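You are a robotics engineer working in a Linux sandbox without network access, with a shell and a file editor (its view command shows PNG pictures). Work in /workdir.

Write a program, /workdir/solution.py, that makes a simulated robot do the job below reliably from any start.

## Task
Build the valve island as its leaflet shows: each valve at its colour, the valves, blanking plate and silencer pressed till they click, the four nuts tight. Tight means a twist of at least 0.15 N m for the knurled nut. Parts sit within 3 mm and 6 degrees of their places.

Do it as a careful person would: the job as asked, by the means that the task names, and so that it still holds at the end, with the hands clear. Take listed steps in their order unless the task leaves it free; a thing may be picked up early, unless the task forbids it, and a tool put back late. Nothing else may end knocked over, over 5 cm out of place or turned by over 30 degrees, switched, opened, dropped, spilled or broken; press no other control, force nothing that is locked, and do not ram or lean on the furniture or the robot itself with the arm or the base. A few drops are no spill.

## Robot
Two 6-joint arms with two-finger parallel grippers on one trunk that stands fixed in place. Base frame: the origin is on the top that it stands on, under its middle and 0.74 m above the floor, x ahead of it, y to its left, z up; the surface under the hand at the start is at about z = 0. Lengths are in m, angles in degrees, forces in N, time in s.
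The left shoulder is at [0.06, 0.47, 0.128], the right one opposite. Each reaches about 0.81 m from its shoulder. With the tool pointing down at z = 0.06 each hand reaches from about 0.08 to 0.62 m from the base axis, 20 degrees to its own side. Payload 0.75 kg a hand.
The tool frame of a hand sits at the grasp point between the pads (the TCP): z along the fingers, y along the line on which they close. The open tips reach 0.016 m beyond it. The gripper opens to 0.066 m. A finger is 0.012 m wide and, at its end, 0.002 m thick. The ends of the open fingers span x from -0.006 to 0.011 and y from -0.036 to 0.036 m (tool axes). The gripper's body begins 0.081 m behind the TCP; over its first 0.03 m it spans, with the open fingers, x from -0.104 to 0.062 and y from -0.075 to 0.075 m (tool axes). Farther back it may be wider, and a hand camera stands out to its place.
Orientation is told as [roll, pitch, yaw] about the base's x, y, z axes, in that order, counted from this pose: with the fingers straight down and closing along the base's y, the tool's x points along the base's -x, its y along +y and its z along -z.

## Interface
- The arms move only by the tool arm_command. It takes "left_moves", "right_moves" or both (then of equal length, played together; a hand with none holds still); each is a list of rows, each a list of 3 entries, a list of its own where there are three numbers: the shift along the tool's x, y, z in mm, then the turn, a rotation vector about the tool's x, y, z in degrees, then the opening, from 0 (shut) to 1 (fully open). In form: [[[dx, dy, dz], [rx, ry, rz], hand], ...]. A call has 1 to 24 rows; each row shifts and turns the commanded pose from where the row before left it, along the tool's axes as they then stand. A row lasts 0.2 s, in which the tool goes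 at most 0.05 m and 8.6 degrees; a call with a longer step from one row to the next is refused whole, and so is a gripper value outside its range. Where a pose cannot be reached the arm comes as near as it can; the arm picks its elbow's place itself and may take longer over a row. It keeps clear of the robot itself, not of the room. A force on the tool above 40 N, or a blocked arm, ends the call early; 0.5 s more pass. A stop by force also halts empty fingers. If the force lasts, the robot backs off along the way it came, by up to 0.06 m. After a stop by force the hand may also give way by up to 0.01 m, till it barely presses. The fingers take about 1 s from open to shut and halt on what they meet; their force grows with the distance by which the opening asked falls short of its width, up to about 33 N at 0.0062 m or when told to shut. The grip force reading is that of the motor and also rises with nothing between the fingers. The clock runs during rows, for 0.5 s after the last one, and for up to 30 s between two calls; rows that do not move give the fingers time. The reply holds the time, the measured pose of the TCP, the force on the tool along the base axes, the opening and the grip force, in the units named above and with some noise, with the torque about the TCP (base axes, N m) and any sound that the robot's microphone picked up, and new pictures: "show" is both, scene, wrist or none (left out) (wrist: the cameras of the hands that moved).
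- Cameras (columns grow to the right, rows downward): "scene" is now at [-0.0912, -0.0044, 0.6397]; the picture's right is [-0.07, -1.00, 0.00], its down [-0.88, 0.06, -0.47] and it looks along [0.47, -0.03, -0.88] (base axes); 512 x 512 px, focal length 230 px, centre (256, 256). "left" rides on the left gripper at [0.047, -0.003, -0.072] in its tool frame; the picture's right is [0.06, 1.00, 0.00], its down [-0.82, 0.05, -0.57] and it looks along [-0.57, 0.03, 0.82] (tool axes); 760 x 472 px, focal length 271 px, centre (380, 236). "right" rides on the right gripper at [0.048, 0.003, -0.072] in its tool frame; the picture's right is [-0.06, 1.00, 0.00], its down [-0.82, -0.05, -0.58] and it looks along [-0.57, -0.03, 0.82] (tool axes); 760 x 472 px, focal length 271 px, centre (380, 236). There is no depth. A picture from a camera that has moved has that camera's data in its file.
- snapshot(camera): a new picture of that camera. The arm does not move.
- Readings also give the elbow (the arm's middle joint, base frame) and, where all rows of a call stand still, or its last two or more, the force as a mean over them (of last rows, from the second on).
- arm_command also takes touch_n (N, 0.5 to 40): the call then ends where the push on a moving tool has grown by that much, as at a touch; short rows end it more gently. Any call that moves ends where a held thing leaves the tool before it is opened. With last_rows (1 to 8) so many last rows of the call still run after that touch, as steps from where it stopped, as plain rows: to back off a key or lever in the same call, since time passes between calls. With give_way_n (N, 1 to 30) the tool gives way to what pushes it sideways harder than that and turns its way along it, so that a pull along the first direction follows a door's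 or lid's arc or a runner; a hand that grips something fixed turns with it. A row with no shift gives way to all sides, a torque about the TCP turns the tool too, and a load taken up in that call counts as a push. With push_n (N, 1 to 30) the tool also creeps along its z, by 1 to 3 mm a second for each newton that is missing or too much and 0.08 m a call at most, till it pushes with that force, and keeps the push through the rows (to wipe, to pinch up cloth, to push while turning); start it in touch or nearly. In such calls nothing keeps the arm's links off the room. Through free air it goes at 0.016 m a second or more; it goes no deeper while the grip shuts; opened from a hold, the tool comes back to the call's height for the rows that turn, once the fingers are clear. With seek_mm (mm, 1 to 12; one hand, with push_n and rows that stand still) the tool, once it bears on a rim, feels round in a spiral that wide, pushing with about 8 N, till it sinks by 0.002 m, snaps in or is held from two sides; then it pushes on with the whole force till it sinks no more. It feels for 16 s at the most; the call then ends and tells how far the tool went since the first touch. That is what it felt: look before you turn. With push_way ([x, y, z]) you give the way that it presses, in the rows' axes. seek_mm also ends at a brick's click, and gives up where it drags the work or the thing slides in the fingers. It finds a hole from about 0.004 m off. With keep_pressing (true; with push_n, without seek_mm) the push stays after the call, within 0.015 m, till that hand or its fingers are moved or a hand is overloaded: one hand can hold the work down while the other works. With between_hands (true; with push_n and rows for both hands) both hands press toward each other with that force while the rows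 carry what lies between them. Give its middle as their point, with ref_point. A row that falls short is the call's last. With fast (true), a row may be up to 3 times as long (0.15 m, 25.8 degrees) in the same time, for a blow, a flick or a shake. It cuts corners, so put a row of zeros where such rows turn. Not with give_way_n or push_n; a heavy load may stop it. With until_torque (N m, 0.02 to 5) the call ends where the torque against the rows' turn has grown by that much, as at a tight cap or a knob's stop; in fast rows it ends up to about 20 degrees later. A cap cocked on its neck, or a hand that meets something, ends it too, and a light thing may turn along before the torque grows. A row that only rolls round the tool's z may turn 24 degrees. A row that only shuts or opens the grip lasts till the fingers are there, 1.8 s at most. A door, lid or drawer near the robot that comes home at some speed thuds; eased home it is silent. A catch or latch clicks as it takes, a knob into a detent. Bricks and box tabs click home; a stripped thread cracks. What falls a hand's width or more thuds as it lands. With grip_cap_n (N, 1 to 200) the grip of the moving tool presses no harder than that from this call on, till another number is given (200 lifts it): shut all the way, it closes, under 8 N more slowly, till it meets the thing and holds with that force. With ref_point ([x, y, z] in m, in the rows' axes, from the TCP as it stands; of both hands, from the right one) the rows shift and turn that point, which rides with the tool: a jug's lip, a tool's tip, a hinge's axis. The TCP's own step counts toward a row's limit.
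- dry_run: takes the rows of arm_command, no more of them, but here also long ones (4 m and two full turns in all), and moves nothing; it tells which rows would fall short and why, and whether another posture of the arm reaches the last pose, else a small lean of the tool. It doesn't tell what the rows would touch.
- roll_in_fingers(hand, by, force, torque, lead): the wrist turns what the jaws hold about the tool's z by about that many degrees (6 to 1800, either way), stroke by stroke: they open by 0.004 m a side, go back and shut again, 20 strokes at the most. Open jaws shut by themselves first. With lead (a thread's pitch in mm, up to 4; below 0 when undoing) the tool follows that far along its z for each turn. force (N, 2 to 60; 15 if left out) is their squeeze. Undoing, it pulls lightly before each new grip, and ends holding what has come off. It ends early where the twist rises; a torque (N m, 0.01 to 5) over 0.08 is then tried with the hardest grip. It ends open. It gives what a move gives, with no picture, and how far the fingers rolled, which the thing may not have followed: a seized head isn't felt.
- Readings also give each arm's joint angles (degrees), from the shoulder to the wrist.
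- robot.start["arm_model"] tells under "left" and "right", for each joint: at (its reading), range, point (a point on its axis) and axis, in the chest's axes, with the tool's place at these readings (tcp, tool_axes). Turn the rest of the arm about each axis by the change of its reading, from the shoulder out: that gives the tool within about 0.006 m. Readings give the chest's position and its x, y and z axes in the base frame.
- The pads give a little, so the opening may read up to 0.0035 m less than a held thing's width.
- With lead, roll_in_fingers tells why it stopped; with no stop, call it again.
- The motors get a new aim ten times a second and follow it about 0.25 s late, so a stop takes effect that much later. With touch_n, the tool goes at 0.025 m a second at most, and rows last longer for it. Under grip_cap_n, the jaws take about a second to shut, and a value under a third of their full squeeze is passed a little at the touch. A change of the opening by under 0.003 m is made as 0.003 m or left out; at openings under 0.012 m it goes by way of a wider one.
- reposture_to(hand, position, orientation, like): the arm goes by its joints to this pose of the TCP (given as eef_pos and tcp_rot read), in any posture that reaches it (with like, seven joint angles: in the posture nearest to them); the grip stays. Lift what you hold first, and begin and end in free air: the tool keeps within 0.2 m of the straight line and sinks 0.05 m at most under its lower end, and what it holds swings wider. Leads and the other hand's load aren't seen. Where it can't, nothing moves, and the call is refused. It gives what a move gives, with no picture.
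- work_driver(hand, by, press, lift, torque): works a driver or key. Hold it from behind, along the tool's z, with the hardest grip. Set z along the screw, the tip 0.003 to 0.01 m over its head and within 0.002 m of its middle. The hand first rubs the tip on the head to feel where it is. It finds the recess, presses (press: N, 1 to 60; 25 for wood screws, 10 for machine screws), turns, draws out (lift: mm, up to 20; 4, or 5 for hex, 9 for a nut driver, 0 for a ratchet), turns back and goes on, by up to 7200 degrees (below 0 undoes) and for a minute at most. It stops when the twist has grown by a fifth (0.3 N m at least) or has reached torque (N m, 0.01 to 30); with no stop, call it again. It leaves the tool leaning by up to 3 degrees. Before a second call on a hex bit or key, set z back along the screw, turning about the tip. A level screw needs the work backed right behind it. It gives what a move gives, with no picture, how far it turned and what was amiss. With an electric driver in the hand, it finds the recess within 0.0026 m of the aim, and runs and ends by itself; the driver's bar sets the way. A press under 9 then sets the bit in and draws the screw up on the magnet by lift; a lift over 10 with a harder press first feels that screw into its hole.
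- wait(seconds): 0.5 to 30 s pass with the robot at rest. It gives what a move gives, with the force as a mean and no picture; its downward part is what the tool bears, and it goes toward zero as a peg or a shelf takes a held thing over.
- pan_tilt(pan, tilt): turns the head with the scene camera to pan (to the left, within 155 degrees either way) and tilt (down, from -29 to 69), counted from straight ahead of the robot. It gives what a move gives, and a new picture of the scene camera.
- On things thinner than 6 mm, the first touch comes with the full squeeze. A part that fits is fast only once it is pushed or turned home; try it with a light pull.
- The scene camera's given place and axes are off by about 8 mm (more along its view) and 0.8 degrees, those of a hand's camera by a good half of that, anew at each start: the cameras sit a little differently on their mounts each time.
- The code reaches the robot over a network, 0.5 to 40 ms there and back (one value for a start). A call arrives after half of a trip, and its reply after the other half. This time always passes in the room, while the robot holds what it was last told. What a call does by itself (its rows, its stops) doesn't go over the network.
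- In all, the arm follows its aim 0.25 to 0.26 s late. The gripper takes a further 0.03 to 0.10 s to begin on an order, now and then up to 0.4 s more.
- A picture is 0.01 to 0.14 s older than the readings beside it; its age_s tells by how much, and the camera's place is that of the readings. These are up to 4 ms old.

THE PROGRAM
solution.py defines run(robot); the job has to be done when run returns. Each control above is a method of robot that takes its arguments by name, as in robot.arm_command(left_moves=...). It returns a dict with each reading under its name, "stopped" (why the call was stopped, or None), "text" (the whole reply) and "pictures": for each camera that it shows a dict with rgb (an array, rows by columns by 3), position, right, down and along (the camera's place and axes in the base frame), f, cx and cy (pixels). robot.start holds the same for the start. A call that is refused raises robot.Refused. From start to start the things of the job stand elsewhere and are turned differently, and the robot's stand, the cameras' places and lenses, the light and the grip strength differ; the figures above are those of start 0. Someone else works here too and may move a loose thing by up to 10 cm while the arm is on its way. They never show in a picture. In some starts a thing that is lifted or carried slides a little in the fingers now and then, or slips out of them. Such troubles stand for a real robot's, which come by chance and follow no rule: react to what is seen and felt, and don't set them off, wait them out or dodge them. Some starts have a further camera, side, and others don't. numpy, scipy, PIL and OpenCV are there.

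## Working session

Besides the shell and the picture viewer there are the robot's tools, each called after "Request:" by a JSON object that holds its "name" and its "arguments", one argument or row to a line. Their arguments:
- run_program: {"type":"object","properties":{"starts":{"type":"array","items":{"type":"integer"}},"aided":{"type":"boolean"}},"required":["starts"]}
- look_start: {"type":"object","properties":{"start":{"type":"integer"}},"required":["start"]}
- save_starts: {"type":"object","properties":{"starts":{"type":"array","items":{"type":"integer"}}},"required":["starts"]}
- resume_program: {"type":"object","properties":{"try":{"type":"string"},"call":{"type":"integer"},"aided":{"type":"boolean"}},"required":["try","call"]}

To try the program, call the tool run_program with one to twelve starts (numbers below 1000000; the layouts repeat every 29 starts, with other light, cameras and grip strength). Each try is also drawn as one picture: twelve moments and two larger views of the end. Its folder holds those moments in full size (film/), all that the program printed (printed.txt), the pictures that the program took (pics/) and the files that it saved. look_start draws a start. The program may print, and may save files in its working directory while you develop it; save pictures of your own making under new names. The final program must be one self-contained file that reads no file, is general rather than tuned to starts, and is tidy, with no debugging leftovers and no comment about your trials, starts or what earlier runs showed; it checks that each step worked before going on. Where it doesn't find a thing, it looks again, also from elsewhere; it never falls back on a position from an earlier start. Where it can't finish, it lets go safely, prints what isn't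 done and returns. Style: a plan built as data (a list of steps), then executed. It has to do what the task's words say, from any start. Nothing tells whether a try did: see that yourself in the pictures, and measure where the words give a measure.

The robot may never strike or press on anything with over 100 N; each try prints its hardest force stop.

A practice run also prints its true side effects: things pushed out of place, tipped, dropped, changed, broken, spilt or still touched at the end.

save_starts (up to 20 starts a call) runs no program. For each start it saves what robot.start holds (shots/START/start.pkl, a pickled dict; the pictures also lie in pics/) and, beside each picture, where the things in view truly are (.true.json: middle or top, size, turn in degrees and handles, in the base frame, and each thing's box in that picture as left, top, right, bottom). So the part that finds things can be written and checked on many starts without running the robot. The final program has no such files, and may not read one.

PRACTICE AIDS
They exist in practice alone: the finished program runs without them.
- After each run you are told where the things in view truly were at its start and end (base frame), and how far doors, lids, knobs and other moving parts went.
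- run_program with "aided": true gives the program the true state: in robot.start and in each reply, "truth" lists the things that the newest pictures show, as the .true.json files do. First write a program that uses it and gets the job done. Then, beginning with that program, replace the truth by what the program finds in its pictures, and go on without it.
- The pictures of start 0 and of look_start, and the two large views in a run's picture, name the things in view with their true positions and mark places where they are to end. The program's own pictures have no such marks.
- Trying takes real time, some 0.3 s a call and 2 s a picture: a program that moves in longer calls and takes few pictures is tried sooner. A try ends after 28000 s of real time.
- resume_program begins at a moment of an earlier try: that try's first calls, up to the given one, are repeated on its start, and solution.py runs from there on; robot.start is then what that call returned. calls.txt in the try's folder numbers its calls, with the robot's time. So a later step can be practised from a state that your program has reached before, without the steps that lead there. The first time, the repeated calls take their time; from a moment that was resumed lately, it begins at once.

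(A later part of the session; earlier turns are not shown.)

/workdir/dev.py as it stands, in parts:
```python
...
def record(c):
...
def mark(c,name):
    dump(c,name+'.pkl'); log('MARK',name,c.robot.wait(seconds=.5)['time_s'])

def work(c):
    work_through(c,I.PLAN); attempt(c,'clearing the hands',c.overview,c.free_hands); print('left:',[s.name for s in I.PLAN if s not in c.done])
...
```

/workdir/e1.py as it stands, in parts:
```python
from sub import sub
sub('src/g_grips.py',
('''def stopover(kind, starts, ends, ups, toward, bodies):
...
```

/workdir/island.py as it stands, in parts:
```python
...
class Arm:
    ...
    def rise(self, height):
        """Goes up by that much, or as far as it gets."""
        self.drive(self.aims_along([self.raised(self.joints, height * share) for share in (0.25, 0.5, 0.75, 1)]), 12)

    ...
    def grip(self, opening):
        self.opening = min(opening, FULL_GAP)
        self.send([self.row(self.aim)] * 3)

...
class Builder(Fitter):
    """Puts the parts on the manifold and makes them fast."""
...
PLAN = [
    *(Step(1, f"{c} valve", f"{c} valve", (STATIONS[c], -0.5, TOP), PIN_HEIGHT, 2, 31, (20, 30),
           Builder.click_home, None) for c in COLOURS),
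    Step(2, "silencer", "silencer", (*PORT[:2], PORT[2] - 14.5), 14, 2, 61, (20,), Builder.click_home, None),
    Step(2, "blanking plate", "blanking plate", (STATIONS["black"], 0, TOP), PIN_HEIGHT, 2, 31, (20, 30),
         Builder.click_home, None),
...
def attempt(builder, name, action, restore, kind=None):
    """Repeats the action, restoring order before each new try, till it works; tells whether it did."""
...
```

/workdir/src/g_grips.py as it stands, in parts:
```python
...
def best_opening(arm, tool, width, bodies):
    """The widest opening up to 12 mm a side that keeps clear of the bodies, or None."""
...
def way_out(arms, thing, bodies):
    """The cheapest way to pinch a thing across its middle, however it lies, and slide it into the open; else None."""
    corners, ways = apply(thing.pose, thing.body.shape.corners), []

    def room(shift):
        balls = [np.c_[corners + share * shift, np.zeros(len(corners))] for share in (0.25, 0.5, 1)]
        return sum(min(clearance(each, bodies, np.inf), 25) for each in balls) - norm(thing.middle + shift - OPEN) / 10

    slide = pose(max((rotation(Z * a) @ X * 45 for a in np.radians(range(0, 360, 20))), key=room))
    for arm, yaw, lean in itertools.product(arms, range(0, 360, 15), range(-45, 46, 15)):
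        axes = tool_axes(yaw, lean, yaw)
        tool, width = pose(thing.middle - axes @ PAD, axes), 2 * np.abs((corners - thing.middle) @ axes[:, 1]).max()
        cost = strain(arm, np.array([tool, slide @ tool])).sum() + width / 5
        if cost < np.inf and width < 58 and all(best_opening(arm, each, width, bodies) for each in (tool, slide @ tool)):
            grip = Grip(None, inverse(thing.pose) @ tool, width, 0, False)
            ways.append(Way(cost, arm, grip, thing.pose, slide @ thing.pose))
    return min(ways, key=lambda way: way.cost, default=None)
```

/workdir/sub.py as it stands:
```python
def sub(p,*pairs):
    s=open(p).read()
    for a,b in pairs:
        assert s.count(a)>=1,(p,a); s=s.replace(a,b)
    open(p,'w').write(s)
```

```bash
cd /workdir && cat src/i_mount.py src/j_run.py src/z_log.py; cat dev.py; cat strip.py
```

```text
# ---------------------------------------------------------------- mounting

# Where the fingertips press on a part that has not clicked yet, and how far apart they are for that.
PRESS_POINTS = {**{kind: ((0, 8, 31.5), 16) for kind in VALVES},
                "blanking plate": ((0, 0, 19.5), 14), "silencer": ((0, 0, 53.5), 0)}
PITCH, FREE_TURNS = 1.25, 5.5  # of the stems' thread, and how far a nut is sure to run on it before it bears
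TIGHT, SNUG = 0.35, 0.22  # the twist in N m to which a nut is done up, and the one that will do if the fingers slip
COIL_PLAY = 12  # how far a coil can turn either way on its valve
NUT_GRIP, NUT_OPENING = 20.5, 39.0  # the tool's height over the foot of a nut that it turns, and the gap between grips


def next_shift(misses):
    """Where beside its seat, as that is seen, a part is likeliest to go on after it did not at these places."""
    shifts = lattice(3.6, 0.4, X, Y)
    tried = sum(3 * np.exp(-(norm(shifts - miss) / 1.1) ** 2) for miss in misses)
    return shifts[np.argmin((norm(shifts) / 1.8) ** 2 + tried)]


class Builder(Fitter):
    """Puts the parts on the manifold and makes them fast."""

    def __init__(self, robot):
        super().__init__(robot)
        self.done, self.begun, self.turns = [], set(), {}
        self.head_turns = [(0, 60), (-10, 54), (10, 66)]

    def mount(self, step):
        if step in self.begun and step not in self.mounted and len(list(self.sightings(step))) > 1:
            self.mounted.append(step)
        if step not in self.mounted:
            self.put_on(step)
        step.finish(self, step)

    def look_at_island(self, view):
        """The island's pose as a hand's picture shows it."""
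        shape = self.island.shape
        carried = [Body(self.held.body.shape, self.holder.tool @ self.held.pose)] if self.held else []

        def fitted(where):
            edges = visible_edges(view, Body(shape, where), carried)
            where = sweep(view, where, edges, pose(where[:3, 3]), lattice(7, 0.7, X, Y), Z, (-1, -0.5, 0, 0.5, 1))
            return fit(view, Body(shape, where), [1, 1, 0.5, 0.1, 0.1, 0.5], (3, 2, 2), carried)

        seen = fitted(self.manifold)
        if seen.quality < 0.4:
            poses = [self.manifold @ turn(Z, yaw) for yaw in range(-8, 9, 2)]
            seen = fitted(search(view, shape, poses, 20, carried, cells=80)[0][1])
            log("   widely")
        log("   island", round(seen.quality, 2), seen.count, six(self.manifold, seen.pose))
        if seen.quality < 0.4:
            raise Trouble("the manifold is no longer where it was")
        if apart(seen.pose, self.manifold, [(-150, 0, TOP), (150, 0, TOP)]) > 2.2:
            self.manifold = level(seen.pose)
        return seen.pose

    def look_at_seat(self, step, like):
        """Measures the held part and its seat in one picture; gives the seat's pose."""
        self.check_grip()
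        view = self.holder.view()
        self.look_at_held(view)
        seat = nearest_equivalent(step.kind, self.look_at_island(view) @ pose(step.seat), like)
        log("   rel", six(seat, self.holder.tool @ self.held.pose))
        return seat

    def offset(self, seat):
        """Where the held part is, counted from its seat."""
        return (inverse(seat) @ self.holder.tool @ self.held.pose)[:3, 3]

    def put_on(self, step):
        """Fetches the part and lets it down onto its seat; a part that clicks gets a first press there."""
        arm = self.fetch(step)
        seats = self.seats(step)
        tools = np.array(seats) @ inverse(self.held.pose)
        cramped = [room_for(arm, tool, self.width + 8, self.bodies()) < 1.5 for tool in tools]
        costs = np.minimum(strain(arm, tools, step.depth + 12), 500 - slack(backward(arm.shoulder, tools)))
        seat = seats[np.argmin(costs + 50 * np.array(cramped))]
        self.begun.add(step)
        self.turns[step] = 0.0
        for each in self.arms:
            each.clicks = 0
        self.carry(seat, step.depth + 8)
        seat = self.look_at_seat(step, seat)
        arm.glide(seat @ pose(Z * (step.depth + 7)) @ inverse(self.held.pose))
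        self.feel_for_seat(step, self.look_at_seat(step, seat))
        self.mounted.append(step)
        self.held = None
        for force in step.presses:
            if not arm.clicks:
                arm.press(force)
        self.let_go()

    def feel_for_seat(self, step, seat):
        """Lets the part down, here and there beside the last try, till it goes as deep as it does without force."""
        def deep_enough(offset):
            """Where the part has twice been stopped higher than it could be, the heights are counted from there."""
            rim = sorted([step.depth] * 2 + [stop[2] for stop in stops])[-2]
            return offset[2] < step.rest + 2.2 + min(rim - step.depth, 2.5)

        def is_on():
            return arm.clicks or deep_enough(self.offset(seat))

        arm, stops = self.holder, []
        for _ in range(12):
            shift = next_shift([stop * [1, 1, 0] for stop in stops if not deep_enough(stop)])
            arm.alight(seat @ pose(shift + Z * (step.depth + 4)) @ inverse(self.held.pose))
            log("   entry", six(seat, arm.tool @ self.held.pose))
            height = np.inf
            while self.offset(seat)[2] < height - 1.5 and not is_on():
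                height = self.offset(seat)[2]
                arm.lower(height - step.rest + 5)
                log("   down", step.kind, six(seat, arm.tool @ self.held.pose))
                if self.offset(seat)[2] > step.depth - 3.5:
                    break
            if not is_on():
                seat = self.look_at_seat(step, seat)
            if is_on():
                self.check_grip()
                if not arm.clicks and self.offset(seat)[2] < step.rest - 3.5:
                    raise Trouble(f"the {step.kind} goes down too far")
                return
            stops.append(self.offset(seat))
            arm.rise(max(step.depth + 6 - self.offset(seat)[2], 5))
        arm.failures.append(arm.tool)
        raise Trouble(f"the {step.kind} doesn't go onto its seat")

    def sightings(self, step):
        """By how many degrees a part is turned on its seat, in each of up to four pictures that show it there."""
        point, shape = apply(self.manifold, step.seat), SHAPES[step.kind]
        for count in range(4):
            at_hand = not count and norm(self.holder.tool[:3, 3] - point) < 150
            arm = self.holder if at_hand else self.look_from_above(point, self.arms)
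            if arm:
                view = arm.view()
                island = self.look_at_island(view)
                seat, others = island @ pose(step.seat), [self.island_without(step)._replace(pose=island)]
                seen = fit_on_seat(view, Body(shape, seat), others, COIL_PLAY * (step.kind == "coil"))
                score = seen.quality + presence(view, Body(shape, seen.pose), others)
                log("   present", round(seen.quality, 2), round(score, 2), six(seat, seen.pose)[5])
                if score > 1.1:
                    yield heading(seat[:3, :3].T @ seen.pose[:3, 0])

    def check_in_place(self, step):
        if next(self.sightings(step), None) is None:
            self.mounted.remove(step)
            raise Trouble(f"the {step.kind} is not on its seat")

    def skew(self, coil):
        """By how many degrees a coil is turned, going by most pictures of it; one that is well in line will do."""
        sightings = self.sightings(coil)
        first = next(sightings, None)
        if first is None:
            self.check_in_place(coil)
            return 0.0
        return first if abs(first) < 1.8 else np.median([first, *sightings])

    def square_up(self, coil, skew):
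        """Grips a coil that is turned by so many degrees, and turns it into line with its valve."""
        seat, options = self.manifold @ pose(coil.seat), grips("coil")
        ways = ways_to_hold(self.arms, "coil", [seat], self.bodies(), lean=coil.lean)
        keys = [key for key in ways if options[key[1]].steady]
        if not keys:
            raise Trouble("no hand can get at the coil")
        arm, number = min(keys, key=lambda key: ways[key][0])
        grip, self.width = options[number].pose, options[number].width
        opening = best_opening(arm, seat @ grip, self.width, self.bodies())
        seat = self.come_to(arm, seat @ turn(Z, skew) @ grip, opening) @ pose(coil.seat)
        arm.grip(0)
        log("   squared", arm.gap, skew, six(seat @ grip, arm.tool))
        arm.glide(seat @ turn(Z, -skew) @ inverse(seat) @ arm.tool)
        log("   turned", arm.gap, six(seat @ grip, arm.tool))
        arm.relax()
        self.let_go()

    def align(self, coil):
        for allowed in (2, 2.5, 3, 3.5):
            skew = self.skew(coil)
            if abs(skew) < allowed:
                return
            self.square_up(coil, skew)
        raise Trouble("the coil stays askew")

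    def fasten(self, step):
        """Tightens a nut, and does so again if the coil under it has to be put right."""
        coil = next(other for other in self.mounted if other.name == step.after)
        for allowed in (3, 3.5, 4, 4.5):
            self.screw_tight(step)
            if abs(self.skew(coil)) < allowed:
                return
            self.ease(step)
            self.align(coil)
        self.screw_tight(step)
        raise Trouble("the coil turns with the nut")

    def come_to(self, arm, tool, opening):
        """Takes the hand down to a pose at the island, after a look from above; gives the island's pose as seen."""
        self.holder = arm
        arm.grip(opening)
        self.hover(arm, tool, [(0, 45), (0, 25)])
        tool = inverse(self.manifold) @ tool
        island = self.look_at_island(arm.view())
        arm.glide(pose(Z * 8) @ island @ tool)
        arm.alight(island @ tool, 0.9)
        return island

    def come_over(self, point, choices, opening):
        """Takes the fingertips down to a point of the island, with one of these arms and yaws, leaning if need be."""
        tips, bodies, ways = apply(self.manifold, point), self.bodies(), []
        for (arm, yaw), lean in itertools.product(choices, (0, 10, 20, 30)):
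            axes = tool_axes(yaw, lean, heading(tips - arm.shoulder[:3, 3]))
            tool = pose(tips - axes @ TIPS, axes)
            if np.isfinite(strain(arm, tool)) and room_for(arm, tool, opening, bodies) > 1:
                ways.append((float(strain(arm, tool)), arm, tool))
        if not ways:
            raise Trouble("no hand can get at the part")
        _, arm, tool = min(ways, key=lambda way: way[0])
        return self.come_to(arm, tool, opening)

    def click_home(self, step):
        """Presses on the part with the fingertips, harder and harder, unless it has clicked already."""
        if any(arm.clicks for arm in self.arms):
            return
        point, opening = PRESS_POINTS[step.kind]
        yaws = [heading(self.manifold[:3, 1]) + flip for flip in (0, 180)]
        tips = np.add(step.seat, point) + Z * (step.rest + 4)
        self.come_over(tips, list(itertools.product(self.arms, yaws)), opening)
        arm = self.holder
        arm.lower(12)
        for force in (25, 33, 41, 48, 55):
            if not arm.clicks:
                arm.press(force)
        arm.rise(45)
        if not arm.clicks:
            self.check_in_place(step)
            raise Trouble(f"the {step.kind} doesn't click")

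    def wrist_room(self, arm, place):
        """The longest run of angles of the last joint through which the upright hand can turn at this place."""
        joints, bodies = backward(arm.shoulder, pose(place, FINGERS_DOWN)), self.surroundings()

        def clear(degrees):
            turned = np.r_[joints[:5], math.radians(degrees)]
            return slack(turned) > 0 and clearance(arm_balls(arm, turned, NUT_OPENING), bodies) > 15

        runs = [list(run) for free, run in itertools.groupby(range(-155, 156, 5), clear) if free]
        return [(degrees, math.degrees(joints[5]) - degrees) for degrees in max(runs, key=len, default=[])]

    def come_to_nut(self, step):
        """Takes an upright hand to a nut; gives the least and the most angle that the last joint can take there."""
        place = apply(self.manifold, step.seat) + Z * (step.rest + NUT_GRIP)
        rooms = {arm: self.wrist_room(arm, place) for arm in self.arms}
        enough = max(14, *(0.6 * len(room) for room in rooms.values()))
        choices = [(arm, yaw) for arm, room in rooms.items() if len(room) > enough for _, yaw in room[2:-2:3]]
        tips = np.add(step.seat, Z * (self.nut_height(step) + NUT_GRIP - TIPS[2]))
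        seat, self.width = self.come_over(tips, choices, NUT_OPENING) @ pose(step.seat), SHAPES["nut"].size[0]
        self.holder.glide(self.round_nut(step, seat))
        return rooms[self.holder][0][0], rooms[self.holder][-1][0]

    def round_nut(self, step, seat):
        """The pose of the hand, turned as it is now, in which it grips the nut."""
        yaw = heading(-self.holder.tool[:3, 0])
        return pose(seat[:3, 3] + Z * (self.nut_height(step) + NUT_GRIP), tool_axes(yaw))

    def grip_nut(self, step, wrist):
        """Turns the open hand over the nut till its last joint has that angle, centres it and grips."""
        arm = self.holder
        arm.rise(5)
        arm.roll(wrist - arm.wrist)
        seat = self.look_at_nut(step)
        arm.alight(self.round_nut(step, seat), 0.5)
        arm.grip(0)
        if not -4 < arm.gap - self.width < 3:
            self.let_go()
            self.check_in_place(step)
            raise Trouble("the fingers don't find the nut")

    def screw_tight(self, step):
        """Runs the nut down stroke by stroke till it is tight, and is seen to be down on the coil."""
        least, most = self.come_to_nut(step)
        arm = self.holder
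        for _ in range(12 * 310 // (most - least) + 3):
            self.grip_nut(step, least)
            tight = self.stroke(step, most)
            arm.relax()
            arm.grip(NUT_OPENING)
            if tight:
                arm.rise(5)
                self.look_at_nut(step)
                if self.nut_height(step) < 3:
                    return self.let_go()
        raise Trouble("the nut turns without getting tight")

    def ease(self, step):
        """Undoes a nut by a part of a turn."""
        least, most = self.come_to_nut(step)
        self.grip_nut(step, most)
        back = min(120, most - least)
        self.holder.roll(-back, pause=2)
        self.turns[step] -= back / 360
        self.holder.relax()
        self.let_go()

    def nut_height(self, step):
        """How far a nut is above its seat, going by the turns that it has had."""
        return max(step.rest - PITCH * self.turns[step], 0)

    def look_at_nut(self, step):
        """The seat's pose, from where the nut shows above it. A nut that has not followed the turns is counted anew."""
        view, shape = self.holder.view(), SHAPES["nut"]
< truncated lines 311-317 >
...elf.nut_height(step) + 3.5:
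            self.turns[step] = max(step.rest - height, 0) / PITCH
        above = pose(Z * self.nut_height(step))
        rough = sweep(view, above @ seat, edges, seat, lattice(3, 0.5, X, Y), Z, [0])
        nut = fit(view, Body(shape, rough), [1.5, 1.5, 0.05, 0.1, 0.1, 0.1], (3, 2), others, traced=edges)
        log("   nut", round(nut.quality, 2), six(above @ seat, nut.pose)[:2], round(height - self.nut_height(step), 1),
            (inverse(self.holder.tool) @ nut.pose)[:3, 3])
        return inverse(above) @ nut.pose

    def stroke(self, step, most):
        """Turns the nut, briskly while it is sure to run free and else in small steps; tells whether it got tight."""
        arm, gap, twists = self.holder, self.holder.gap, [0.0]
        brisk = min(most - arm.wrist, 360 * (FREE_TURNS - self.turns[step]))
        while most - arm.wrist > 10 and arm.gap > max(gap - 1.3, self.width - 4):
            before = arm.wrist
            if brisk > 15:
                arm.roll(brisk, until_torque=0.12)
                brisk = 0
            else:
                arm.roll(14 if twists[-1] < 0.13 else 6, pause=3)
                twists.append(arm.twist)
            self.turns[step] += (arm.wrist - before) / 360
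            log("   stroke", round(self.turns[step], 2), round(arm.twist, 2), arm.tool[:3, 3].round(1), round(arm.gap, 1))
            if twists[-1] > TIGHT or sum(twist > SNUG for twist in twists) > 3:
                return True
        return False

    def prepare(self):
        """Finds the manifold, measures the arms on it and takes stock of the table."""
        view = self.overview()
        self.find_manifold(view)
        self.find_surroundings(view)
        self.measure_arms()
        view = self.overview()
        self.correct_head(view)
        self.find_surroundings(view)
        self.survey(view)

    def start_over(self):
        """Frees the hands and turns the head, to see the table from another side."""
        self.free_hands()
        pan, tilt = self.head_turns[0]
        self.head_turns = self.head_turns[1:] + self.head_turns[:1]
        self.robot.pan_tilt(pan=pan, tilt=tilt)

    def recover(self):
        """Frees the hands after a trouble and takes stock of the table anew."""
        self.free_hands()
        view = self.overview()
        before = self.manifold
        self.find_manifold(view)
        if apart(before, self.manifold, self.island.shape.corners) < 7:
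            self.manifold = before
        self.survey(view)


# ---------------------------------------------------------------- the plan

# stage: the leaflet's number for the step; seat: the part's place on the manifold; depth: how far above it the part
# begins to engage; rest: how far above it the part stops without force; lean: how far the hand may lean there;
# presses: the forces to try before letting go; finish: what makes the part fast; after: the step that it stands on.
Step = namedtuple("Step", "stage name kind seat depth rest lean presses finish after")
COLOURS = ("red", "green", "yellow", "blue")
PLAN = [
    *(Step(1, f"{c} valve", f"{c} valve", (STATIONS[c], -0.5, TOP), PIN_HEIGHT, 2, 31, (20, 30),
           Builder.click_home, None) for c in COLOURS),
    Step(2, "silencer", "silencer", (*PORT[:2], PORT[2] - 14.5), 14, 2, 61, (20,), Builder.click_home, None),
    Step(2, "blanking plate", "blanking plate", (STATIONS["black"], 0, TOP), PIN_HEIGHT, 2, 31, (20, 30),
         Builder.click_home, None),
    *(Step(3, f"{c} coil", "coil", (STATIONS[c], STEM_Y, TOP + BODY_TOP), STEM_TOP - BODY_TOP, 0, 31, (),
           Builder.align, f"{c} valve") for c in COLOURS),
    *(Step(4, f"{c} nut", "nut", (STATIONS[c], STEM_Y, TOP + BODY_TOP + COIL_HEIGHT), 12, 7.5, 16, (),
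           Builder.fasten, f"{c} coil") for c in COLOURS),
]
TRIES, ROUNDS = 4, 2  # a step that fails so often in a row gets another round after the others of its stage


def attempt(builder, name, action, restore, kind=None):
    """Repeats the action, restoring order before each new try, till it works; tells whether it did."""
    for count in range(TRIES):
        try:
            if count:
                restore()
            action()
            return True
        except (Trouble, builder.robot.Refused) as trouble:
            builder.upset.add(kind)
            print(f"{name}: {trouble}")
            log("TROUBLE", name, trouble)
            hook(builder, "trouble")
    return False


def work_through(builder, plan):
    for _, stage in itertools.groupby(plan, lambda step: step.stage):
        for step in list(stage) * ROUNDS:
            if step not in builder.done and step.after in [None, *(done.name for done in builder.done)]:
                log("STEP", step.name)
                if attempt(builder, step.name, lambda: builder.mount(step), builder.recover, step.kind):
                    builder.done.append(step)
                else:
                    attempt(builder, "clearing the hands", builder.recover, builder.free_hands)
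                hook(builder, step.name)


def run(robot):
    builder = Builder(robot)
    hook(builder, "begin")
    if attempt(builder, "getting ready", builder.prepare, builder.start_over):
        hook(builder, "ready")
        work_through(builder, PLAN)
    attempt(builder, "clearing the hands", builder.overview, builder.free_hands)
    for step in PLAN:
        if step not in builder.done:
            print("Not done:", step.name)


def log(*values):
    with open("out.txt", "a") as file:
        print(*values, file=file)


def six(a, b):
    s = as_six(inverse(a) @ b)
    return np.r_[s[:3], np.degrees(s[3:])].round(2)


def say(tag, r, arm=None):
    skip = ('left_', 'right_', 'chest', 'head', 'truth', 'pictures', 'left joints allow', 'right joints allow', 'stops so far')
    keep = [l for l in r['text'].split('\n') if l.strip() and not l.startswith(skip)]
    log(tag, ' | '.join(keep)[:600], '' if arm is None else (arm.tool[:3, 3].round(1).tolist(), r[arm.side + '_ft_force'], round(arm.gap, 1)))


def hear(r, arm):
    if 'heard' in r['text'] or r.get('stopped'):
        say('   !', r, arm)


def hook(builder, name):
    pass
import os; os.environ['OMP_NUM_THREADS']='1'; os.environ['OPENBLAS_NUM_THREADS']='1'
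import pickle,json,glob,sys,time
import island as I
from island import *
from mont import mont
np.set_printoptions(linewidth=200,suppress=True,precision=2)
def overlay(view,bodies,others=(),scale=3,pad=25,gamma=0.75,size=None,text=None,traced=None):
    pts=np.vstack([apply(b.pose,(traced or visible_edges(view,b,[o for o in list(bodies)+list(others) if o is not b])).points) for b in bodies])
    px=view.pixels(pts); H,W=view.rgb.shape[:2]
    allp=px if len(px) else view.pixels(apply(bodies[0].pose,bodies[0].shape.middle))[None]
    lo=np.clip(allp.min(0)-pad,0,[W-20,H-20]).astype(int); hi=np.clip(allp.max(0)+pad,lo+20,[W,H]).astype(int)
    im=(255*(view.rgb[lo[1]:hi[1],lo[0]:hi[0],::-1]/255.)**gamma).astype(np.uint8)
    if size: scale=min(size[0]/im.shape[1],size[1]/im.shape[0])
    im=cv2.resize(im,None,fx=scale,fy=scale,interpolation=cv2.INTER_CUBIC)
    for p in px: cv2.circle(im,tuple(np.round(((p-lo+0.5)*scale-0.5)*4).astype(int)),5,(255,0,255),-1,cv2.LINE_AA,2)
    if text: cv2.putText(im,text,(2,12),0,0.45,(0,255,255),1)
    return im
def read_tool(o,h): return pose(np.array(o[h+'_eef_pos'])*1000,Rotation.from_euler('xyz',o[h+'_tcp_rot'],degrees=True).as_matrix()@FINGERS_DOWN)
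def read_q(o,h): return np.radians(np.delete(o[h+'_joint angles'],2))*JOINT_SIGNS[h]
def truth_of(o): return o.get('truth') or []
class _Any(tuple):
    def __new__(cls,*a): return tuple.__new__(cls,a)
    name=property(lambda s:s[0] if isinstance(s[0],str) else s[1])
class _U(pickle.Unpickler):
    def find_class(self,m,n):
        if n in('Grip','Step'): return _Any
        if n.startswith('Builder.'): return None
        return super().find_class(m,n)
def uload(f): return _U(open(f,'rb') if isinstance(f,str) else f).load()
def dump(cell,name='state.pkl'):
    r=cell.robot; cell.robot=None
    for a in cell.arms: a.robot=None
    pickle.dump(cell,open(name,'wb')); cell.robot=r
    for a in cell.arms: a.robot=r
def load(robot,name):
    cell=pickle.load(open(name,'rb')); cell.robot=robot
    for a in cell.arms:
        if a.shoulder.ndim==1: a.shoulder=pose(a.shoulder)
        a.robot=robot; a.note(robot.start)
    return cell
def load_pic(path):
    j=json.load(open(path[:-4]+'.json')); j['rgb']=cv2.imread(path)[...,::-1].copy(); return j
def offline(state):
    c=uload(state); c.mounted=[STEP[s.name] for s in c.mounted]
    for a in c.arms:
        if a.shoulder.ndim==1: a.shoulder=pose(a.shoulder)
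    return c
def view_of(c,path,gap=66):
    p=load_pic(path); side=path[:-4].split('_')[-1]
    if side=='scene': return View(p,c.head_error@told_camera(p))
    arm=[a for a in c.arms if a.side==side][0]
    read=backward(SHOULDER[side],told_camera(p)@inverse(arm.told_mount))
    tool=forward(arm.shoulder,read+arm.offsets)
    return View(p,tool@arm.mount,Body(fingers_shape(gap),tool))
def render(view,bodies,step=2):
    H,W=view.rgb.shape[:2]; px=np.stack(np.meshgrid(np.arange(0,W,step),np.arange(0,H,step)),-1).astype(float)
    return draw(bodies,view.eye,view.rays(px.reshape(-1,2)))[2].reshape(px.shape[0],px.shape[1],3)[...,::-1].astype(np.uint8)
def tile(ims,cols=3,size=(400,400)):
    out=[]
    for im in ims:
        s=min(size[0]/im.shape[1],size[1]/im.shape[0]); im=cv2.resize(im,None,fx=s,fy=s,interpolation=cv2.INTER_AREA if s<1 else cv2.INTER_CUBIC)[:size[1],:size[0]]
        out.append(cv2.copyMakeBorder(im,0,size[1]-im.shape[0],0,size[0]-im.shape[1],0))
    while len(out)%cols: out.append(np.zeros_like(out[0]))
    return np.vstack([np.hstack(out[i:i+cols]) for i in range(0,len(out),cols)])
def tru(r,c,name,high=False):
    for t in truth_of(r):
        if name in t['name'] and (not high or t['centre'][2]>.04): log('   truth',t['name'],{k:v for k,v in t.items() if k in('centre','yaw','tilt','foot_top_z')})
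def jac(arm,q=None):
    tool,pts,ax=chain(arm.shoulder,arm.joints if q is None else q)
    return np.vstack([np.cross(ax,tool[:3,3]-pts).T/1000,ax.T])
def torque(arm,r):
    return jac(arm).T@np.r_[r[arm.side+'_ft_force'],r[arm.side+'_moment']]

VIEWS=[]
def record(c):
    import copy
    old=Arm.view; ov=Cell.overview
    def state(): return dict(manifold=c.manifold,leaflet=c.leaflet,cartons=c.cartons,mounted=list(c.mounted),loose=[copy.copy(t) for t in c.loose],held=copy.copy(c.held),traced=getattr(c,'traced',None))
    def keep(v,side,gap):
        arm=[a for a in c.arms if a.side==side]
        with open('views.pkl','ab') as f: pickle.dump(dict(read=arm and arm[0].read,side=side,camera=v.camera,f=v.f,gap=gap,tool=v.hiding[0].pose if v.hiding else None,sum=int(v.rgb.sum()),**state()),f)
        VIEWS.append(1); log('#view',len(VIEWS)-1,side); return v
    Arm.view=lambda self: keep(old(self),self.side,self.gap)
    Cell.overview=lambda self: keep(ov(self),'scene',0)
def recorded(run):
    rows=[]
    with open(run+'/views.pkl','rb') as f:
        while True:
            try: rows.append(uload(f)); rows[-1]['mounted']=[STEP[s.name] for s in rows[-1]['mounted']]
            except EOFError: break
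    files=sorted(glob.glob(run+'/pics/*.png'),key=lambda p:int(os.path.basename(p).split('_')[0]))[-len(rows):]
    for r,p in zip(rows,files): r['path']=p
    return rows
def replay(row):
    p=load_pic(row['path']); assert int(p['rgb'].sum())==row['sum'],row['path']
    v=View(p,row['camera'],None if row['tool'] is None else Body(fingers_shape(row['gap']),row['tool']))
    c=Builder.__new__(Builder); c.upset=set()
    import copy,types
    for k in ('manifold','leaflet','mounted','loose','held'): setattr(c,k,copy.deepcopy(row[k]))
    c.cartons=row.get('cartons',pose([650,400,0])); c.holder=types.SimpleNamespace(tool=row['tool']); c.traced=row.get('traced')
    return c,v
STEP={s.name:s for s in PLAN}
def fitter(robot,path):
    c=uload(path); c.__class__=Builder; c.upset=getattr(c,'upset',set()); c.troubles=0; c.cartons=getattr(c,'cartons',pose([650,400,0])); c.begun={STEP[s.name] for s in getattr(c,'begun',[])}; c.turns={STEP[k.name]:v for k,v in getattr(c,'turns',{}).items()}; c.done=[STEP[s.name] for s in getattr(c,'done',c.mounted)]; c.looks=getattr(c,'looks',[]); c.last_place=getattr(c,'last_place',c.manifold[:3,3]); c.mounted=[STEP[s.name] for s in c.mounted]; c.robot=robot
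    for a in c.arms:
        if a.shoulder.ndim==1: a.shoulder=pose(a.shoulder)
        a.clicks=0; a.trim=np.zeros(6); a.failures=getattr(a,'failures',[]); a.robot=robot; a.note(robot.start)
    record(c); return c
def mark(c,name):
    dump(c,name+'.pkl'); log('MARK',name,c.robot.wait(seconds=.5)['time_s'])

def work(c):
    work_through(c,I.PLAN); attempt(c,'clearing the hands',c.overview,c.free_hands); print('left:',[s.name for s in I.PLAN if s not in c.done])
LIMIT=[14]
def hook(c,name):
    if name=='begin': record(c)
    elif name=='trouble':
        c.troubles=getattr(c,'troubles',0)+1
        if c.troubles>=LIMIT[0]: raise SystemExit('too many troubles')
    else: mark(c,name.replace(' ','_'))
I.hook=hook
import ast,glob,re,sys
parts=[open(f).read().strip('\n') for f in sorted(glob.glob('/workdir/src/*.py')) if 'z_log' not in f]
text='\n\n\n'.join(parts)+'\n'
drop=set()
for node in ast.walk(ast.parse(text)):
    if isinstance(node,ast.Expr) and isinstance(node.value,ast.Call) and getattr(node.value.func,'id','') in('log','say','hear','hook'):
        drop|=set(range(node.lineno,node.end_lineno+1))
lines=[l for i,l in enumerate(text.split('\n'),1) if i not in drop and not l.endswith('# dev')]
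text='\n'.join(lines)
tree=ast.parse(text)
open(sys.argv[1] if len(sys.argv)>1 else '/workdir/solution.py','w').write(text)
names={}
for n in ast.walk(tree):
    if isinstance(n,ast.Name) and isinstance(n.ctx,ast.Load): names[n.id]=1
    if isinstance(n,ast.Attribute) and isinstance(n.ctx,ast.Load): names[n.attr]=1
for n in ast.walk(tree):
    nm=n.name if isinstance(n,(ast.FunctionDef,ast.ClassDef)) else n.id if isinstance(n,ast.Name) and isinstance(n.ctx,ast.Store) else n.attr if isinstance(n,ast.Attribute) and isinstance(n.ctx,ast.Store) else None
    if nm and nm not in names and nm not in('_','run','__init__'): print('unused',nm,n.lineno)
for w in('log','say','six(','hear','hook','open('): 
    for i,l in enumerate(lines,1):
        if re.search(r'(?<![\w.])'+re.escape(w)+(r'\b' if w[-1]!='(' else ''),l): print('left',i,l.strip()[:80])
print(len(lines),'lines;',sum(len(l)>120 for l in lines),'over 120')
for f in ast.walk(tree):
    if isinstance(f,ast.FunctionDef):
        st={n.id for n in ast.walk(f) if isinstance(n,ast.Name) and isinstance(n.ctx,ast.Store)}|{a.arg for a in f.args.args}
        ld={n.id for n in ast.walk(f) if isinstance(n,ast.Name) and isinstance(n.ctx,ast.Load)}
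        if st-ld-{'_','self'}: print('local unused',f.name,st-ld-{'_','self'})
```

```bash
cd /workdir && sed -n 305,322p src/i_mount.py; cat runs/063_start117/printed.txt | head -30; awk 'NR>=1095 && NR<=1135' runs/063_start117/calls.txt | cut -c1-200; cat show.sh last.py pp.py lp.py; sh build.sh; python strip.py /tmp/chk.py
```

```text
        """How far a nut is above its seat, going by the turns that it has had."""
        return max(step.rest - PITCH * self.turns[step], 0)

    def look_at_nut(self, step):
        """The seat's pose, from where the nut shows above it. A nut that has not followed the turns is counted anew."""
        view, shape = self.holder.view(), SHAPES["nut"]
        island = self.look_at_island(view)
        seat, others = island @ pose(step.seat), [self.island_without(step)._replace(pose=island)]
        edges = visible_edges(view, Body(shape, pose(Z * self.nut_height(step)) @ seat), others, faint=True)
        rough = sweep(view, seat, edges, seat, np.arange(-2, 12, 0.5)[:, None] * Z, Z, [0])
        on_stem = fit(view, Body(shape, rough), [0.05, 0.05, 3, 0.1, 0.1, 0.1], (3, 2), others, traced=edges)
        height = (on_stem.pose - seat)[2, 3]
        if on_stem.quality > 0.4 and height > self.nut_height(step) + 3.5:
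            self.turns[step] = max(step.rest - height, 0) / PITCH
        above = pose(Z * self.nut_height(step))
        rough = sweep(view, above @ seat, edges, seat, lattice(3, 0.5, X, Y), Z, [0])
        nut = fit(view, Body(shape, rough), [1.5, 1.5, 0.05, 0.1, 0.1, 0.1], (3, 2), others, traced=edges)
        log("   nut", round(nut.quality, 2), six(above @ seat, nut.pose)[:2], round(height - self.nut_height(step), 1),
blue nut: the left arm was stopped in row 5 (left hand): the held thing left the tool; the commanded pose is now the measured one
blue nut: no nut is to be found
blue nut: no nut is to be found
blue nut: no nut is to be found
blue nut: no nut is to be found
blue nut: no nut is to be found
blue nut: no nut is to be found
blue nut: no nut is to be found
Not done: blue nut
1095 1712.9 s snapshot
1096 1715.8 s arm_command
1097 1715.8 s snapshot
1098 1721.4 s arm_command
1099 1724.3 s arm_command
1100 1724.3 s snapshot
1101 1727.8 s arm_command
1102 1727.8 s snapshot
1103 1730.7 s arm_command
1104 1730.7 s snapshot
1105 1733.2 s arm_command
1106 1733.3 s snapshot
1107 1735.3 s arm_command
1108 1735.4 s snapshot
1109 1738.2 s arm_command
1110 1738.2 s snapshot
1111 1739.1 s reposture_to
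1112 1739.8 s reposture_to
1113 1741.0 s arm_command
1114 1742.1 s arm_command
1115 1743.2 s arm_command
1116 1744.3 s arm_command
1117 1749.6 s arm_command
1118 1750.5 s arm_command
1119 1750.5 s snapshot
1120 1754.6 s snapshot
1121 1759.8 s arm_command
1122 1759.8 s snapshot
1123 1761.9 s arm_command
1124 1761.9 s snapshot
1125 1765.4 s arm_command
1126 1765.4 s snapshot
1127 1767.5 s arm_command
1128 1767.5 s snapshot
1129 1771.0 s arm_command
1130 1771.0 s snapshot
1131 1773.1 s arm_command
1132 1773.1 s snapshot
1133 1777.7 s arm_command
1134 1777.7 s snapshot
1135 1780.8 s arm_command
# usage: show.sh RUN [from pattern] [lines]
python3 - "$@" <<'P'
import sys,re
run=sys.argv[1]; pat=sys.argv[2] if len(sys.argv)>2 else ''; n=int(sys.argv[3]) if len(sys.argv)>3 else 10**6
out=[]; view=''; on=not pat
for l in open(f'/workdir/runs/{run}/out.txt'):
    l=l.rstrip()
    if l.startswith('#view'): view='#'+l.split()[1]+' '; continue
    if pat and pat in l: on=True
    if not on or re.match(r'\s+miss|\s+sank|\s+lowered|gauge|   push',l): continue
    l=re.sub(r'np.float\d+','',l); l=re.sub(r' +',' ',l).replace('time_s: ','').replace('; the commanded pose is now the measured one','').replace(' (the readings are from after the stop)','')
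    l=re.sub(r'(-?\d+\.\d\d*)(?=[ \],])',lambda m:m.group(1),l).replace('[ ','[').replace(' ]',']')
    l=re.sub(r'\[([-\d. ]+)\]',lambda m:'['+' '.join(('%.1f'%float(x)).replace('-0.0','0').replace('.0','') for x in m.group(1).split())+']',l)
    if re.match(r' (held|island|slid|rel)',l) and out and re.match(r'#',out[-1]) and not view: out[-1]+=l; continue
    if l.startswith(' stroke') and out and out[-1].startswith(' strokes'): out[-1]+=' '+'/'.join(l.split()[1:3]); continue
    if l.startswith(' stroke'): l=' strokes '+'/'.join(l.split()[1:3])
    out.append((view+l.strip() if view else l)[:230]); view=''
print('\n'.join(out[:n]))
P
from dev import *
run=sys.argv[1]; rows=recorded('runs/'+run); idx=[int(a) for a in sys.argv[2:]]; ims=[]
for i in idx:
    c,v=replay(rows[i]); bodies=[t.body for t in c.loose]+[c.island]
    if c.held: bodies.append(Body(c.held.body.shape,rows[i]['tool']@c.held.pose))
    im=np.ascontiguousarray((255*(v.rgb[...,::-1]/255.)**.75).astype(np.uint8)); im=cv2.resize(im,None,fx=2,fy=2,interpolation=cv2.INTER_CUBIC)
    for b in bodies:
        e=visible_edges(v,b,[o for o in bodies if o is not b])
        for p in v.pixels(apply(b.pose,e.points)): cv2.circle(im,tuple(np.round(p*2+.5).astype(int)),1,(255,0,255),-1)
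    if rows[i]['side']!='scene': im=im[:900,260:1260]
    cv2.putText(im,str(i%len(rows)),(5,30),0,1,(0,255,255),2); ims.append(im)
n=len(ims); cv2.imwrite('v/a.png',tile(ims,min(n,3),(660,600) if n>2 else (800,720)))
import sys,glob,cv2,numpy as np
from dev import tile
run=sys.argv[1]; ims=[]
for a in sys.argv[2:]:
    f=glob.glob(f'runs/{run}/pics/{int(a):03d}_*.png')[0]; im=cv2.imread(f)
    im=(255*(im/255.)**.7).astype(np.uint8)
    if 'scene' not in f: im=im[:400,160:600]
    im=cv2.resize(im,None,fx=2,fy=2,interpolation=cv2.INTER_CUBIC); cv2.putText(im,a,(5,30),0,1,(0,255,255),2); ims.append(im)
n=len(ims); cv2.imwrite('v/a.png',tile(ims,min(n,3),(620,560) if n>2 else (880,800)))
import glob,json,os,sys
run=sys.argv[1]; a,b=int(sys.argv[2]),int(sys.argv[3])
fs=sorted(glob.glob(f'runs/{run}/pics/*.json'),key=lambda p:int(os.path.basename(p).split('_')[0]))
calls={int(l.split()[0]):l.split()[1] for l in open(f'runs/{run}/calls.txt')}
print('; '.join(f"{os.path.basename(f)[:-5]} {calls.get(int(os.path.basename(f).split('_')[0]))} {[round(v*1000) for v in json.load(open(f))['position']]}" for f in fs if a<=int(os.path.basename(f).split('_')[0])<=b))
2212 lines; 1 over 120
```

```bash
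cd /workdir && python - <<'E'
from sub import sub
sub('src/g_grips.py',("""        if cost < np.inf and width < 58 and all(best_opening(arm, each, width, bodies) for each in (tool, slide @ tool)):
""","""        if cost < np.inf and width < 58 and all(best_opening(arm, at, width, bodies) for at in (tool, slide @ tool)):
"""))
E
sh build.sh; python strip.py /tmp/chk.py
cat > solution.py <<'E'
import sys; sys.path.insert(0,'/workdir')
from dev import *
def run(robot):
    r=robot.wait(seconds=.5)
    pics={s:robot.snapshot(camera=s)['pictures'][s] for s in('left','right')}
    robot.start.update({k:v for k,v in r.items() if k!='pictures'}); robot.start['pictures']=pics
    c=Builder(robot); record(c)
    c.mounted=list(PLAN[:-1]); c.done=list(PLAN[:-1]); c.upset={'nut'}
    for a in c.arms: a.grip(66); a.rise(60)
    attempt(c,'ready',c.prepare,c.start_over); mark(c,'ready')
    work(c)
E
```

```text
2212 lines; 0 over 120
```

Request:
{"name": "resume_program", "arguments": {
  "try": "063_start117",
  "call": 1116
}}

```text
start 117: the program ran to its end; ended at 3068 s after 515 calls; force stops 0; side effects: none; picture: runs/064_start117/film.png
truly, at the start (base frame, m): valve manifold middle [0.185, -0.215, 0.025], turned 113.0 degrees; solenoid coil middle [0.356, -0.165, 0.014], turned -81.0 degrees; solenoid coil middle [0.468, -0.172, 0.014], turned -6.0 degrees; solenoid coil middle [0.377, -0.32, 0.014], turned -164.0 degrees; solenoid coil middle [0.242, -0.457, 0.014], turned -10.0 degrees; red valve middle [0.318, 0.309, 0.036], turned -109.0 degrees; knurled nut middle [0.172, 0.134, 0.007], turned -73.0 degrees; green valve middle [0.341, 0.068, 0.015], turned -167.0 degrees; knurled nut middle [0.43, 0.117, 0.007], turned 94.0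 degrees; yellow valve middle [0.189, 0.341, 0.015], turned 57.0 degrees; knurled nut middle [0.32, 0.147, 0.007], turned -75.0 degrees; blue valve middle [0.061, 0.145, 0.015], turned -21.0 degrees; knurled nut middle [0.447, 0.411, 0.007], turned 77.0 degrees; silencer middle [0.443, -0.411, 0.009], turned -79.0 degrees; blanking plate middle [0.432, -0.254, 0.01], turned -78.0 degrees; valve island leaflet middle [0.627, -0.054, 0.133], turned -92.0 degrees
truly, at the end (base frame, m): valve manifold middle [0.185, -0.215, 0.025], turned 113.0 degrees; solenoid coil middle [0.206, -0.322, 0.08], turned 113.0 degrees; solenoid coil middle [0.167, -0.233, 0.08], turned 112.0 degrees; solenoid coil middle [0.187, -0.278, 0.08], turned 113.0 degrees; solenoid coil middle [0.149, -0.188, 0.08], turned 112.0 degrees; red valve middle [0.224, -0.313, 0.07], turned 113.0 degrees; knurled nut middle [0.212, -0.319, 0.101], turned 19.0 degrees; green valve middle [0.205, -0.269, 0.07], turned 113.0 degrees; knurled nut middle [0.173, -0.231, 0.101], turned -148.0 degrees; yellow valve middle [0.186, -0.225, 0.07], turned 113.0 degrees; knurled nut middle [0.192, -0.275, 0.101], turned 29.0 degrees; blue valve middle [0.167, -0.181, 0.07], turned 113.0 degrees; knurled nut middle [0.302, 0.002, 0.007], turned 138.0 degrees; silencer middle [0.121, -0.095, 0.063], turned -151.0 degrees; blanking plate middle [0.148, -0.137, 0.044], turned 113.0 degrees; silencer holder middle [0.38, -0.405, 0.009], turned -90.0 degrees
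ready: the left camera saw too little of the manifold
ready: the left camera saw too little of the manifold
ready: the left camera saw too little of the manifold
ready: the left camera saw too little of the manifold
blue nut: no nut is to be found
blue nut: the fingers don't hold the nut as they should
blue nut: the fingers don't hold the nut as they should
blue nut: the fingers don't hold the nut as they should
blue nut: the fingers don't hold the nut as they should
blue nut: the fingers don't hold the nut as they should
blue nut: the fingers don't hold the nut as they should
blue nut: the fingers don't hold the nut as they should
left: ['blue nut']
```

```bash
cd /workdir; sh show.sh 064_start117 "" 260 | cut -c1-170 | grep -v "^#[0-9]* *$" | head -230
```

```text
#0 manifold 0.18 0.03 [259 -69]
 manifold 0.83 0.76 [176 -218]
#10 TROUBLE ready the left camera saw too little of the manifold
#11 manifold 0.86 0.76 [176 -218]
#21 TROUBLE ready the left camera saw too little of the manifold
#22 manifold 0.85 0.79 [176 -217]
#32 TROUBLE ready the left camera saw too little of the manifold
#33 manifold 0.85 0.76 [177 -219]
#43 TROUBLE ready the left camera saw too little of the manifold
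MARK ready 2130.5
STEP blue nut
#45 identify [428 -114 0] blanking plate [430 -109 10] [0 8.1] 0.33
 identify [114 66 0] blanking plate [114 74 10] [0 8] 0.34
 identify [74 -18 0] holder [55 -9 9] [0 6.7] 0.12
#46 refitted 10 0.71 70 [-2.4 8.4 0 0 0 -0.6]
 identify [350 104 0] blanking plate [355 110 10] [0 8] 0.35
 identify [494 -172 0] blanking plate [502 -167 10] [0 7.8] 0.3
#47 identify [62 4 0] blanking plate [45 4 10] [0 0.2] 0.17
#48 refitted 10 0.97 68 [-2.2 1.7 0 0 0 -1.3]
#49 identify [200 -42 0] blanking plate [205 -40 10] [0 8.1] 0.34
 identify [376 -352 0] blanking plate [382 -350 10] [0 8.1] 0.31
#50 identify [52 -4 0] blanking plate [30 29 10] [0 7.8] 0.22
 identify [144 100 0] blanking plate [149 97 10] [0 8.1] 0.29
#51 identify [222 -138 0] coil [225 -186 14] [0 5.7] 0.25
 identify [496 -370 0] blanking plate [493 -372 10] [1 8.3] 0.64
#52 identify [48 40 0] holder [37 48 9] [0 0.1] 0.06
#53 identify [-10 -186 0] coil [-47 -178 14] [0 7.6] 0.11
#57 identify [194 -572 0] blanking plate [197 -575 10] [0 8.1] 0.32
 identify [374 -260 0] blanking plate [380 -262 10] [0 8.1] 0.33
#58 identify [374 -409 0] holder [389 -405 9] [1 8.4] 0.7
 identify [406 -556 0] blanking plate [400 -550 10] [1 8.2] 0.66
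 identify [276 -270 0] blanking plate [286 -316 10] [0 7.1] 0.54
 identify [256 -224 0] coil [269 -269 14] [0 0.2] 0.2
 identify [390 -496 0] blanking plate [380 -484 10] [1 7.6] 0.72
#59 refitted 10 0.6 72 [2.1 9.4 0 0 0 -0.2]
#61 identify [493 -372 0] blue valve [464 -416 15] [0 0.1] 0.14
 identify [470 -218 0] blanking plate [460 -193 10] [1 8.3] 0.62
 identify [470 -532 0] blanking plate [465 -529 10] [1 8.3] 0.71
 identify [308 -314 0] red valve [263 -296 15] [0 4.3] 0.39
 identify [480 -252 0] blanking plate [472 -251 10] [1 7.9] 0.65
 identify [484 -480 0] coil [472 -473 14] [1 7.2] 0.61
#63 identify [336 -414 0] blanking plate [353 -422 10] [0 8] 0.31
 identify [208 -668 0] blanking plate [191 -701 10] [0 8.1] 0.13
#64 refitted 10 0.61 102 [-2.6 -4.9 0 0 0 -0.2]
#65 identify [400 -550 0] blanking plate [427 -595 10] [0 0.1] 0.14
 identify [380 -484 0] coil [427 -439 14] [0 5.9] 0.2
 identify [465 -529 0] blue valve [438 -574 15] [0 0.1] 0.05
 identify [446 -348 0] blanking plate [452 -348 10] [0 8.1] 0.31
 identify [434 -666 0] blanking plate [436 -707 10] [0 8.2] 0.14
 identify [354 -440 0] holder [370 -415 9] [1 8.7] 0.65
#66 identify [596 -350 0] blanking plate [602 -352 10] [0 8] 0.33
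 identify [582 -666 0] holder [595 -705 9] [0 8.1] 0.1
#69 refitted 10 0.66 35 [-0.7 1 0 0 0 0.4]
TROUBLE blue nut no nut is to be found
#70 manifold 0.85 0.76 [177 -219]
#72 identify [268 116 0] blanking plate [262 116 10] [0 8] 0.33
 identify [84 -16 0] holder [67 -11 9] [0 6.6] 0.3
 identify [196 -90 0] blanking plate [187 -116 10] [0 5.6] 0.41
#73 identify [252 -188 0] blanking plate [242 -177 10] [0 7.7] 0.29
 identify [418 114 0] blanking plate [413 117 10] [0 8] 0.33
 identify [202 -74 0] blanking plate [175 -75 10] [0 0.6] 0.58
#74 identify [64 32 0] blanking plate [47 11 10] [0 5.7] 0.28
#76 identify [274 -266 0] coil [281 -293 14] [0 0.3] 0.35
 identify [166 -40 0] blanking plate [160 -40 10] [0 7.8] 0.34
#77 identify [12 70 0] holder [7 53 9] [0 7.7] 0.35
 identify [72 20 0] coil [38 29 14] [0 7.3] 0.28
#78 identify [262 -222 0] coil [245 -224 14] [0 0.5] 0.5
 identify [418 -30 0] blanking plate [413 -30 10] [0 8] 0.33
 identify [296 -306 0] blanking plate [288 -287 10] [0 6.4] 0.22
#79 identify [44 42 0] coil [23 49 14] [0 0] 0.02
#80 refitted 10 0.74 23 [-1 8.7 0 0 0 -0.6]
 identify [398 32 0] blanking plate [386 37 10] [1 8.2] 0.62
#83 refitted 10 0.8 20 [3.2 -9.8 0 0 0 0.4]
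#86 identify [412 -314 0] blanking plate [417 -308 10] [0 7.9] 0.31
 identify [56 -310 0] blanking plate [58 -304 10] [0 8] 0.34
#87 identify [374 -411 0] holder [380 -419 9] [1 8.5] 0.67
 identify [562 -314 0] blanking plate [564 -308 10] [0 7.9] 0.32
#88 refitted 10 0.7 33 [2.9 4.8 0 0 0 -0.1]
#90 identify [398 -528 0] blanking plate [404 -531 10] [0 8] 0.33
 identify [708 -346 0] blanking plate [695 -359 10] [0 7.9] 0.27
#92 identify [420 -560 0] blanking plate [423 -555 10] [0 8.1] 0.32
#93 refitted 10 0.43 42 [3.6 -6.5 0 0 0 0.4]
 identify [628 372 0] nut [636 376 11] [1 6.8] 0.82
move nut [636 376 11] left 55.5 23 lean 15 [447 257 11]
#94 refitted 10 0.51 92 [-2.3 -4.5 0 0 0 0.2]
move nut [636 376 11] left 58.5 23 lean 30 [445 257 11]
#95 refitted 10 0.46 77 [0.6 0.5 0 0 0 0]
#96 near 0.82 [-0.1 -0.3 0.3 0.2 -1 0]
#97 gripped 0.77 65 [-0.2 -0.5 0.1 0.2 1.8 0]
#98 held 0.99 93 [0 -0.1 -0.2 0.2 -0.1 0]
move nut [444 248 11] left 18.6 23 lean 45 [295 50 0]
#100 near 0.72 [-1.5 -0.6 -1.1 0 6.5 0]
#101 gripped 0.74 61 [-0.1 -0.4 0.5 0 0.2 0]
#102 held 0.82 71 [-0.1 -0.2 -0.8 0.3 0 0]
move nut [295 49 7] right 0.0 23 lean 0 None
#103 identify [152 18 0] blanking plate [154 8 10] [0 7] 0.35
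#104 near 0.71 [-1.1 1.9 -0.1 0.1 0 -4.1]
TROUBLE blue nut the fingers don't hold the nut as they should
#105 manifold 0.87 0.76 [177 -219]
#106 identify [292 36 0] nut [301 49 7] [1 7] 0.92
 identify [226 -150 0] yellow valve [204 -186 15] [0 6] 0.31
 identify [464 -32 0] blanking plate [461 -36 10] [1 8.3] 0.66
 identify [134 -18 0] blanking plate [134 -25 10] [1 7.7] 0.49
 identify [82 26 0] holder [58 5 9] [0 6.7] 0.14
 identify [404 -14 0] coil [404 -21 14] [1 7.5] 0.56
move nut [301 49 7] right 0.0 23 lean 0 None
#107 identify [301 49 0] nut [298 35 7] [1 6.8] 0.96
 identify [438 42 0] blanking plate [443 52 10] [0 7.6] 0.38
 identify [188 110 0] blanking plate [188 121 10] [0 7.4] 0.38
#108 near 0.7 [1.5 0.9 -0.2 0 0.1 4.2]
TROUBLE blue nut the fingers don't hold the nut as they should
#109 manifold 0.87 0.77 [177 -219]
#110 identify [294 42 0] nut [308 40 7] [1 6.9] 0.93
 identify [106 8 0] blanking plate [103 13 10] [0 7.9] 0.33
 identify [414 184 0] blanking plate [414 192 10] [0 8] 0.32
 identify [180 -64 0] coil [172 -72 14] [0 0.3] 0.26
move nut [308 40 7] right 0.0 23 lean 0 None
#111 identify [456 32 0] blanking plate [435 45 10] [0 7.5] 0.31
 identify [192 102 0] blanking plate [194 113 10] [0 7.4] 0.34
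#112 near 0.72 [1.7 0.1 -0.1 0 0.1 3.9]
TROUBLE blue nut the fingers don't hold the nut as they should
#113 manifold 0.87 0.76 [177 -219]
MARK blue_nut 2808.3
STEP blue nut
#114 identify [297 48 0] nut [314 53 7] [1 6.9] 0.93
 identify [228 -128 0] blanking plate [223 -126 10] [0 7.4] 0.3
 identify [228 236 0] blanking plate [223 234 10] [0 7.9] 0.32
move nut [314 53 7] right 0.3 23 lean 0 None
#115 identify [314 53 0] nut [303 46 7] [1 6.7] 0.88
 identify [450 48 0] blanking plate [453 58 10] [0 7.5] 0.32
 identify [198 116 0] blanking plate [198 127 10] [0 7.4] 0.37
#116 near 0.71 [1.7 0.7 -0.1 0 0.1 4]
TROUBLE blue nut the fingers don't hold the nut as they should
#117 manifold 0.87 0.76 [177 -219]
#118 identify [316 122 0] nut [327 135 7] [1 7.1] 0.95
 identify [484 56 0] blanking plate [484 51 10] [1 8.3] 0.64
 identify [158 66 0] blanking plate [157 60 10] [1 7.6] 0.49
 identify [424 74 0] blanking plate [411 69 10] [1 7.5] 0.7
move nut [327 135 7] left 5.0 23 lean 0 [295 50 0]
#120 near 0.87 [-0.2 -0.2 -0.1 0 -0.1 0]
#121 gripped 0.92 90 [0.7 0 -0.2 0.1 0 0]
#122 held 0.96 86 [0 0.1 -0.1 0.4 -0.1 0]
move nut [293 50 7] right 0.0 23 lean 0 None
#123 identify [293 50 0] nut [301 36 7] [1 6.8] 0.89
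 identify [410 130 0] blanking plate [410 141 10] [0 7.5] 0.34
#124 near 0.78 [1 0 -0.2 0 0.1 4.2]
TROUBLE blue nut the fingers don't hold the nut as they should
#125 manifold 0.87 0.76 [177 -219]
#126 identify [288 44 0] nut [295 55 7] [1 7] 0.96
 identify [460 76 0] blanking plate [465 71 10] [0 8] 0.34
 identify [190 -64 0] blanking plate [206 -67 10] [0 7.1] 0.29
move nut [295 55 7] right 0.0 23 lean 0 None
#127 identify [295 55 0] nut [297 43 7] [1 6.8] 0.97
 identify [440 76 0] blanking plate [438 86 10] [0 7.5] 0.34
 identify [180 96 0] blanking plate [172 110 10] [0 7.3] 0.37
#128 near 0.74 [1.5 0.7 -0.2 0 0.1 4]
TROUBLE blue nut the fingers don't hold the nut as they should
#129 manifold 0.87 0.76 [177 -219]
#130 identify [290 48 0] nut [290 51 7] [1 6.8] 0.84
 identify [332 -108 0] blanking plate [340 -105 10] [0 7.8] 0.35
move nut [290 51 7] right 0.0 23 lean 0 None
#131 identify [426 62 0] blanking plate [428 52 10] [0 7.5] 0.36
 identify [170 -22 0] blanking plate [175 -32 10] [0 7.1] 0.39
#132 near 0.78 [-1.2 2.6 -0.2 0 0 -5]
TROUBLE blue nut the fingers don't hold the nut as they should
#133 manifold 0.87 0.76 [177 -219]
MARK blue_nut 3067.8
```

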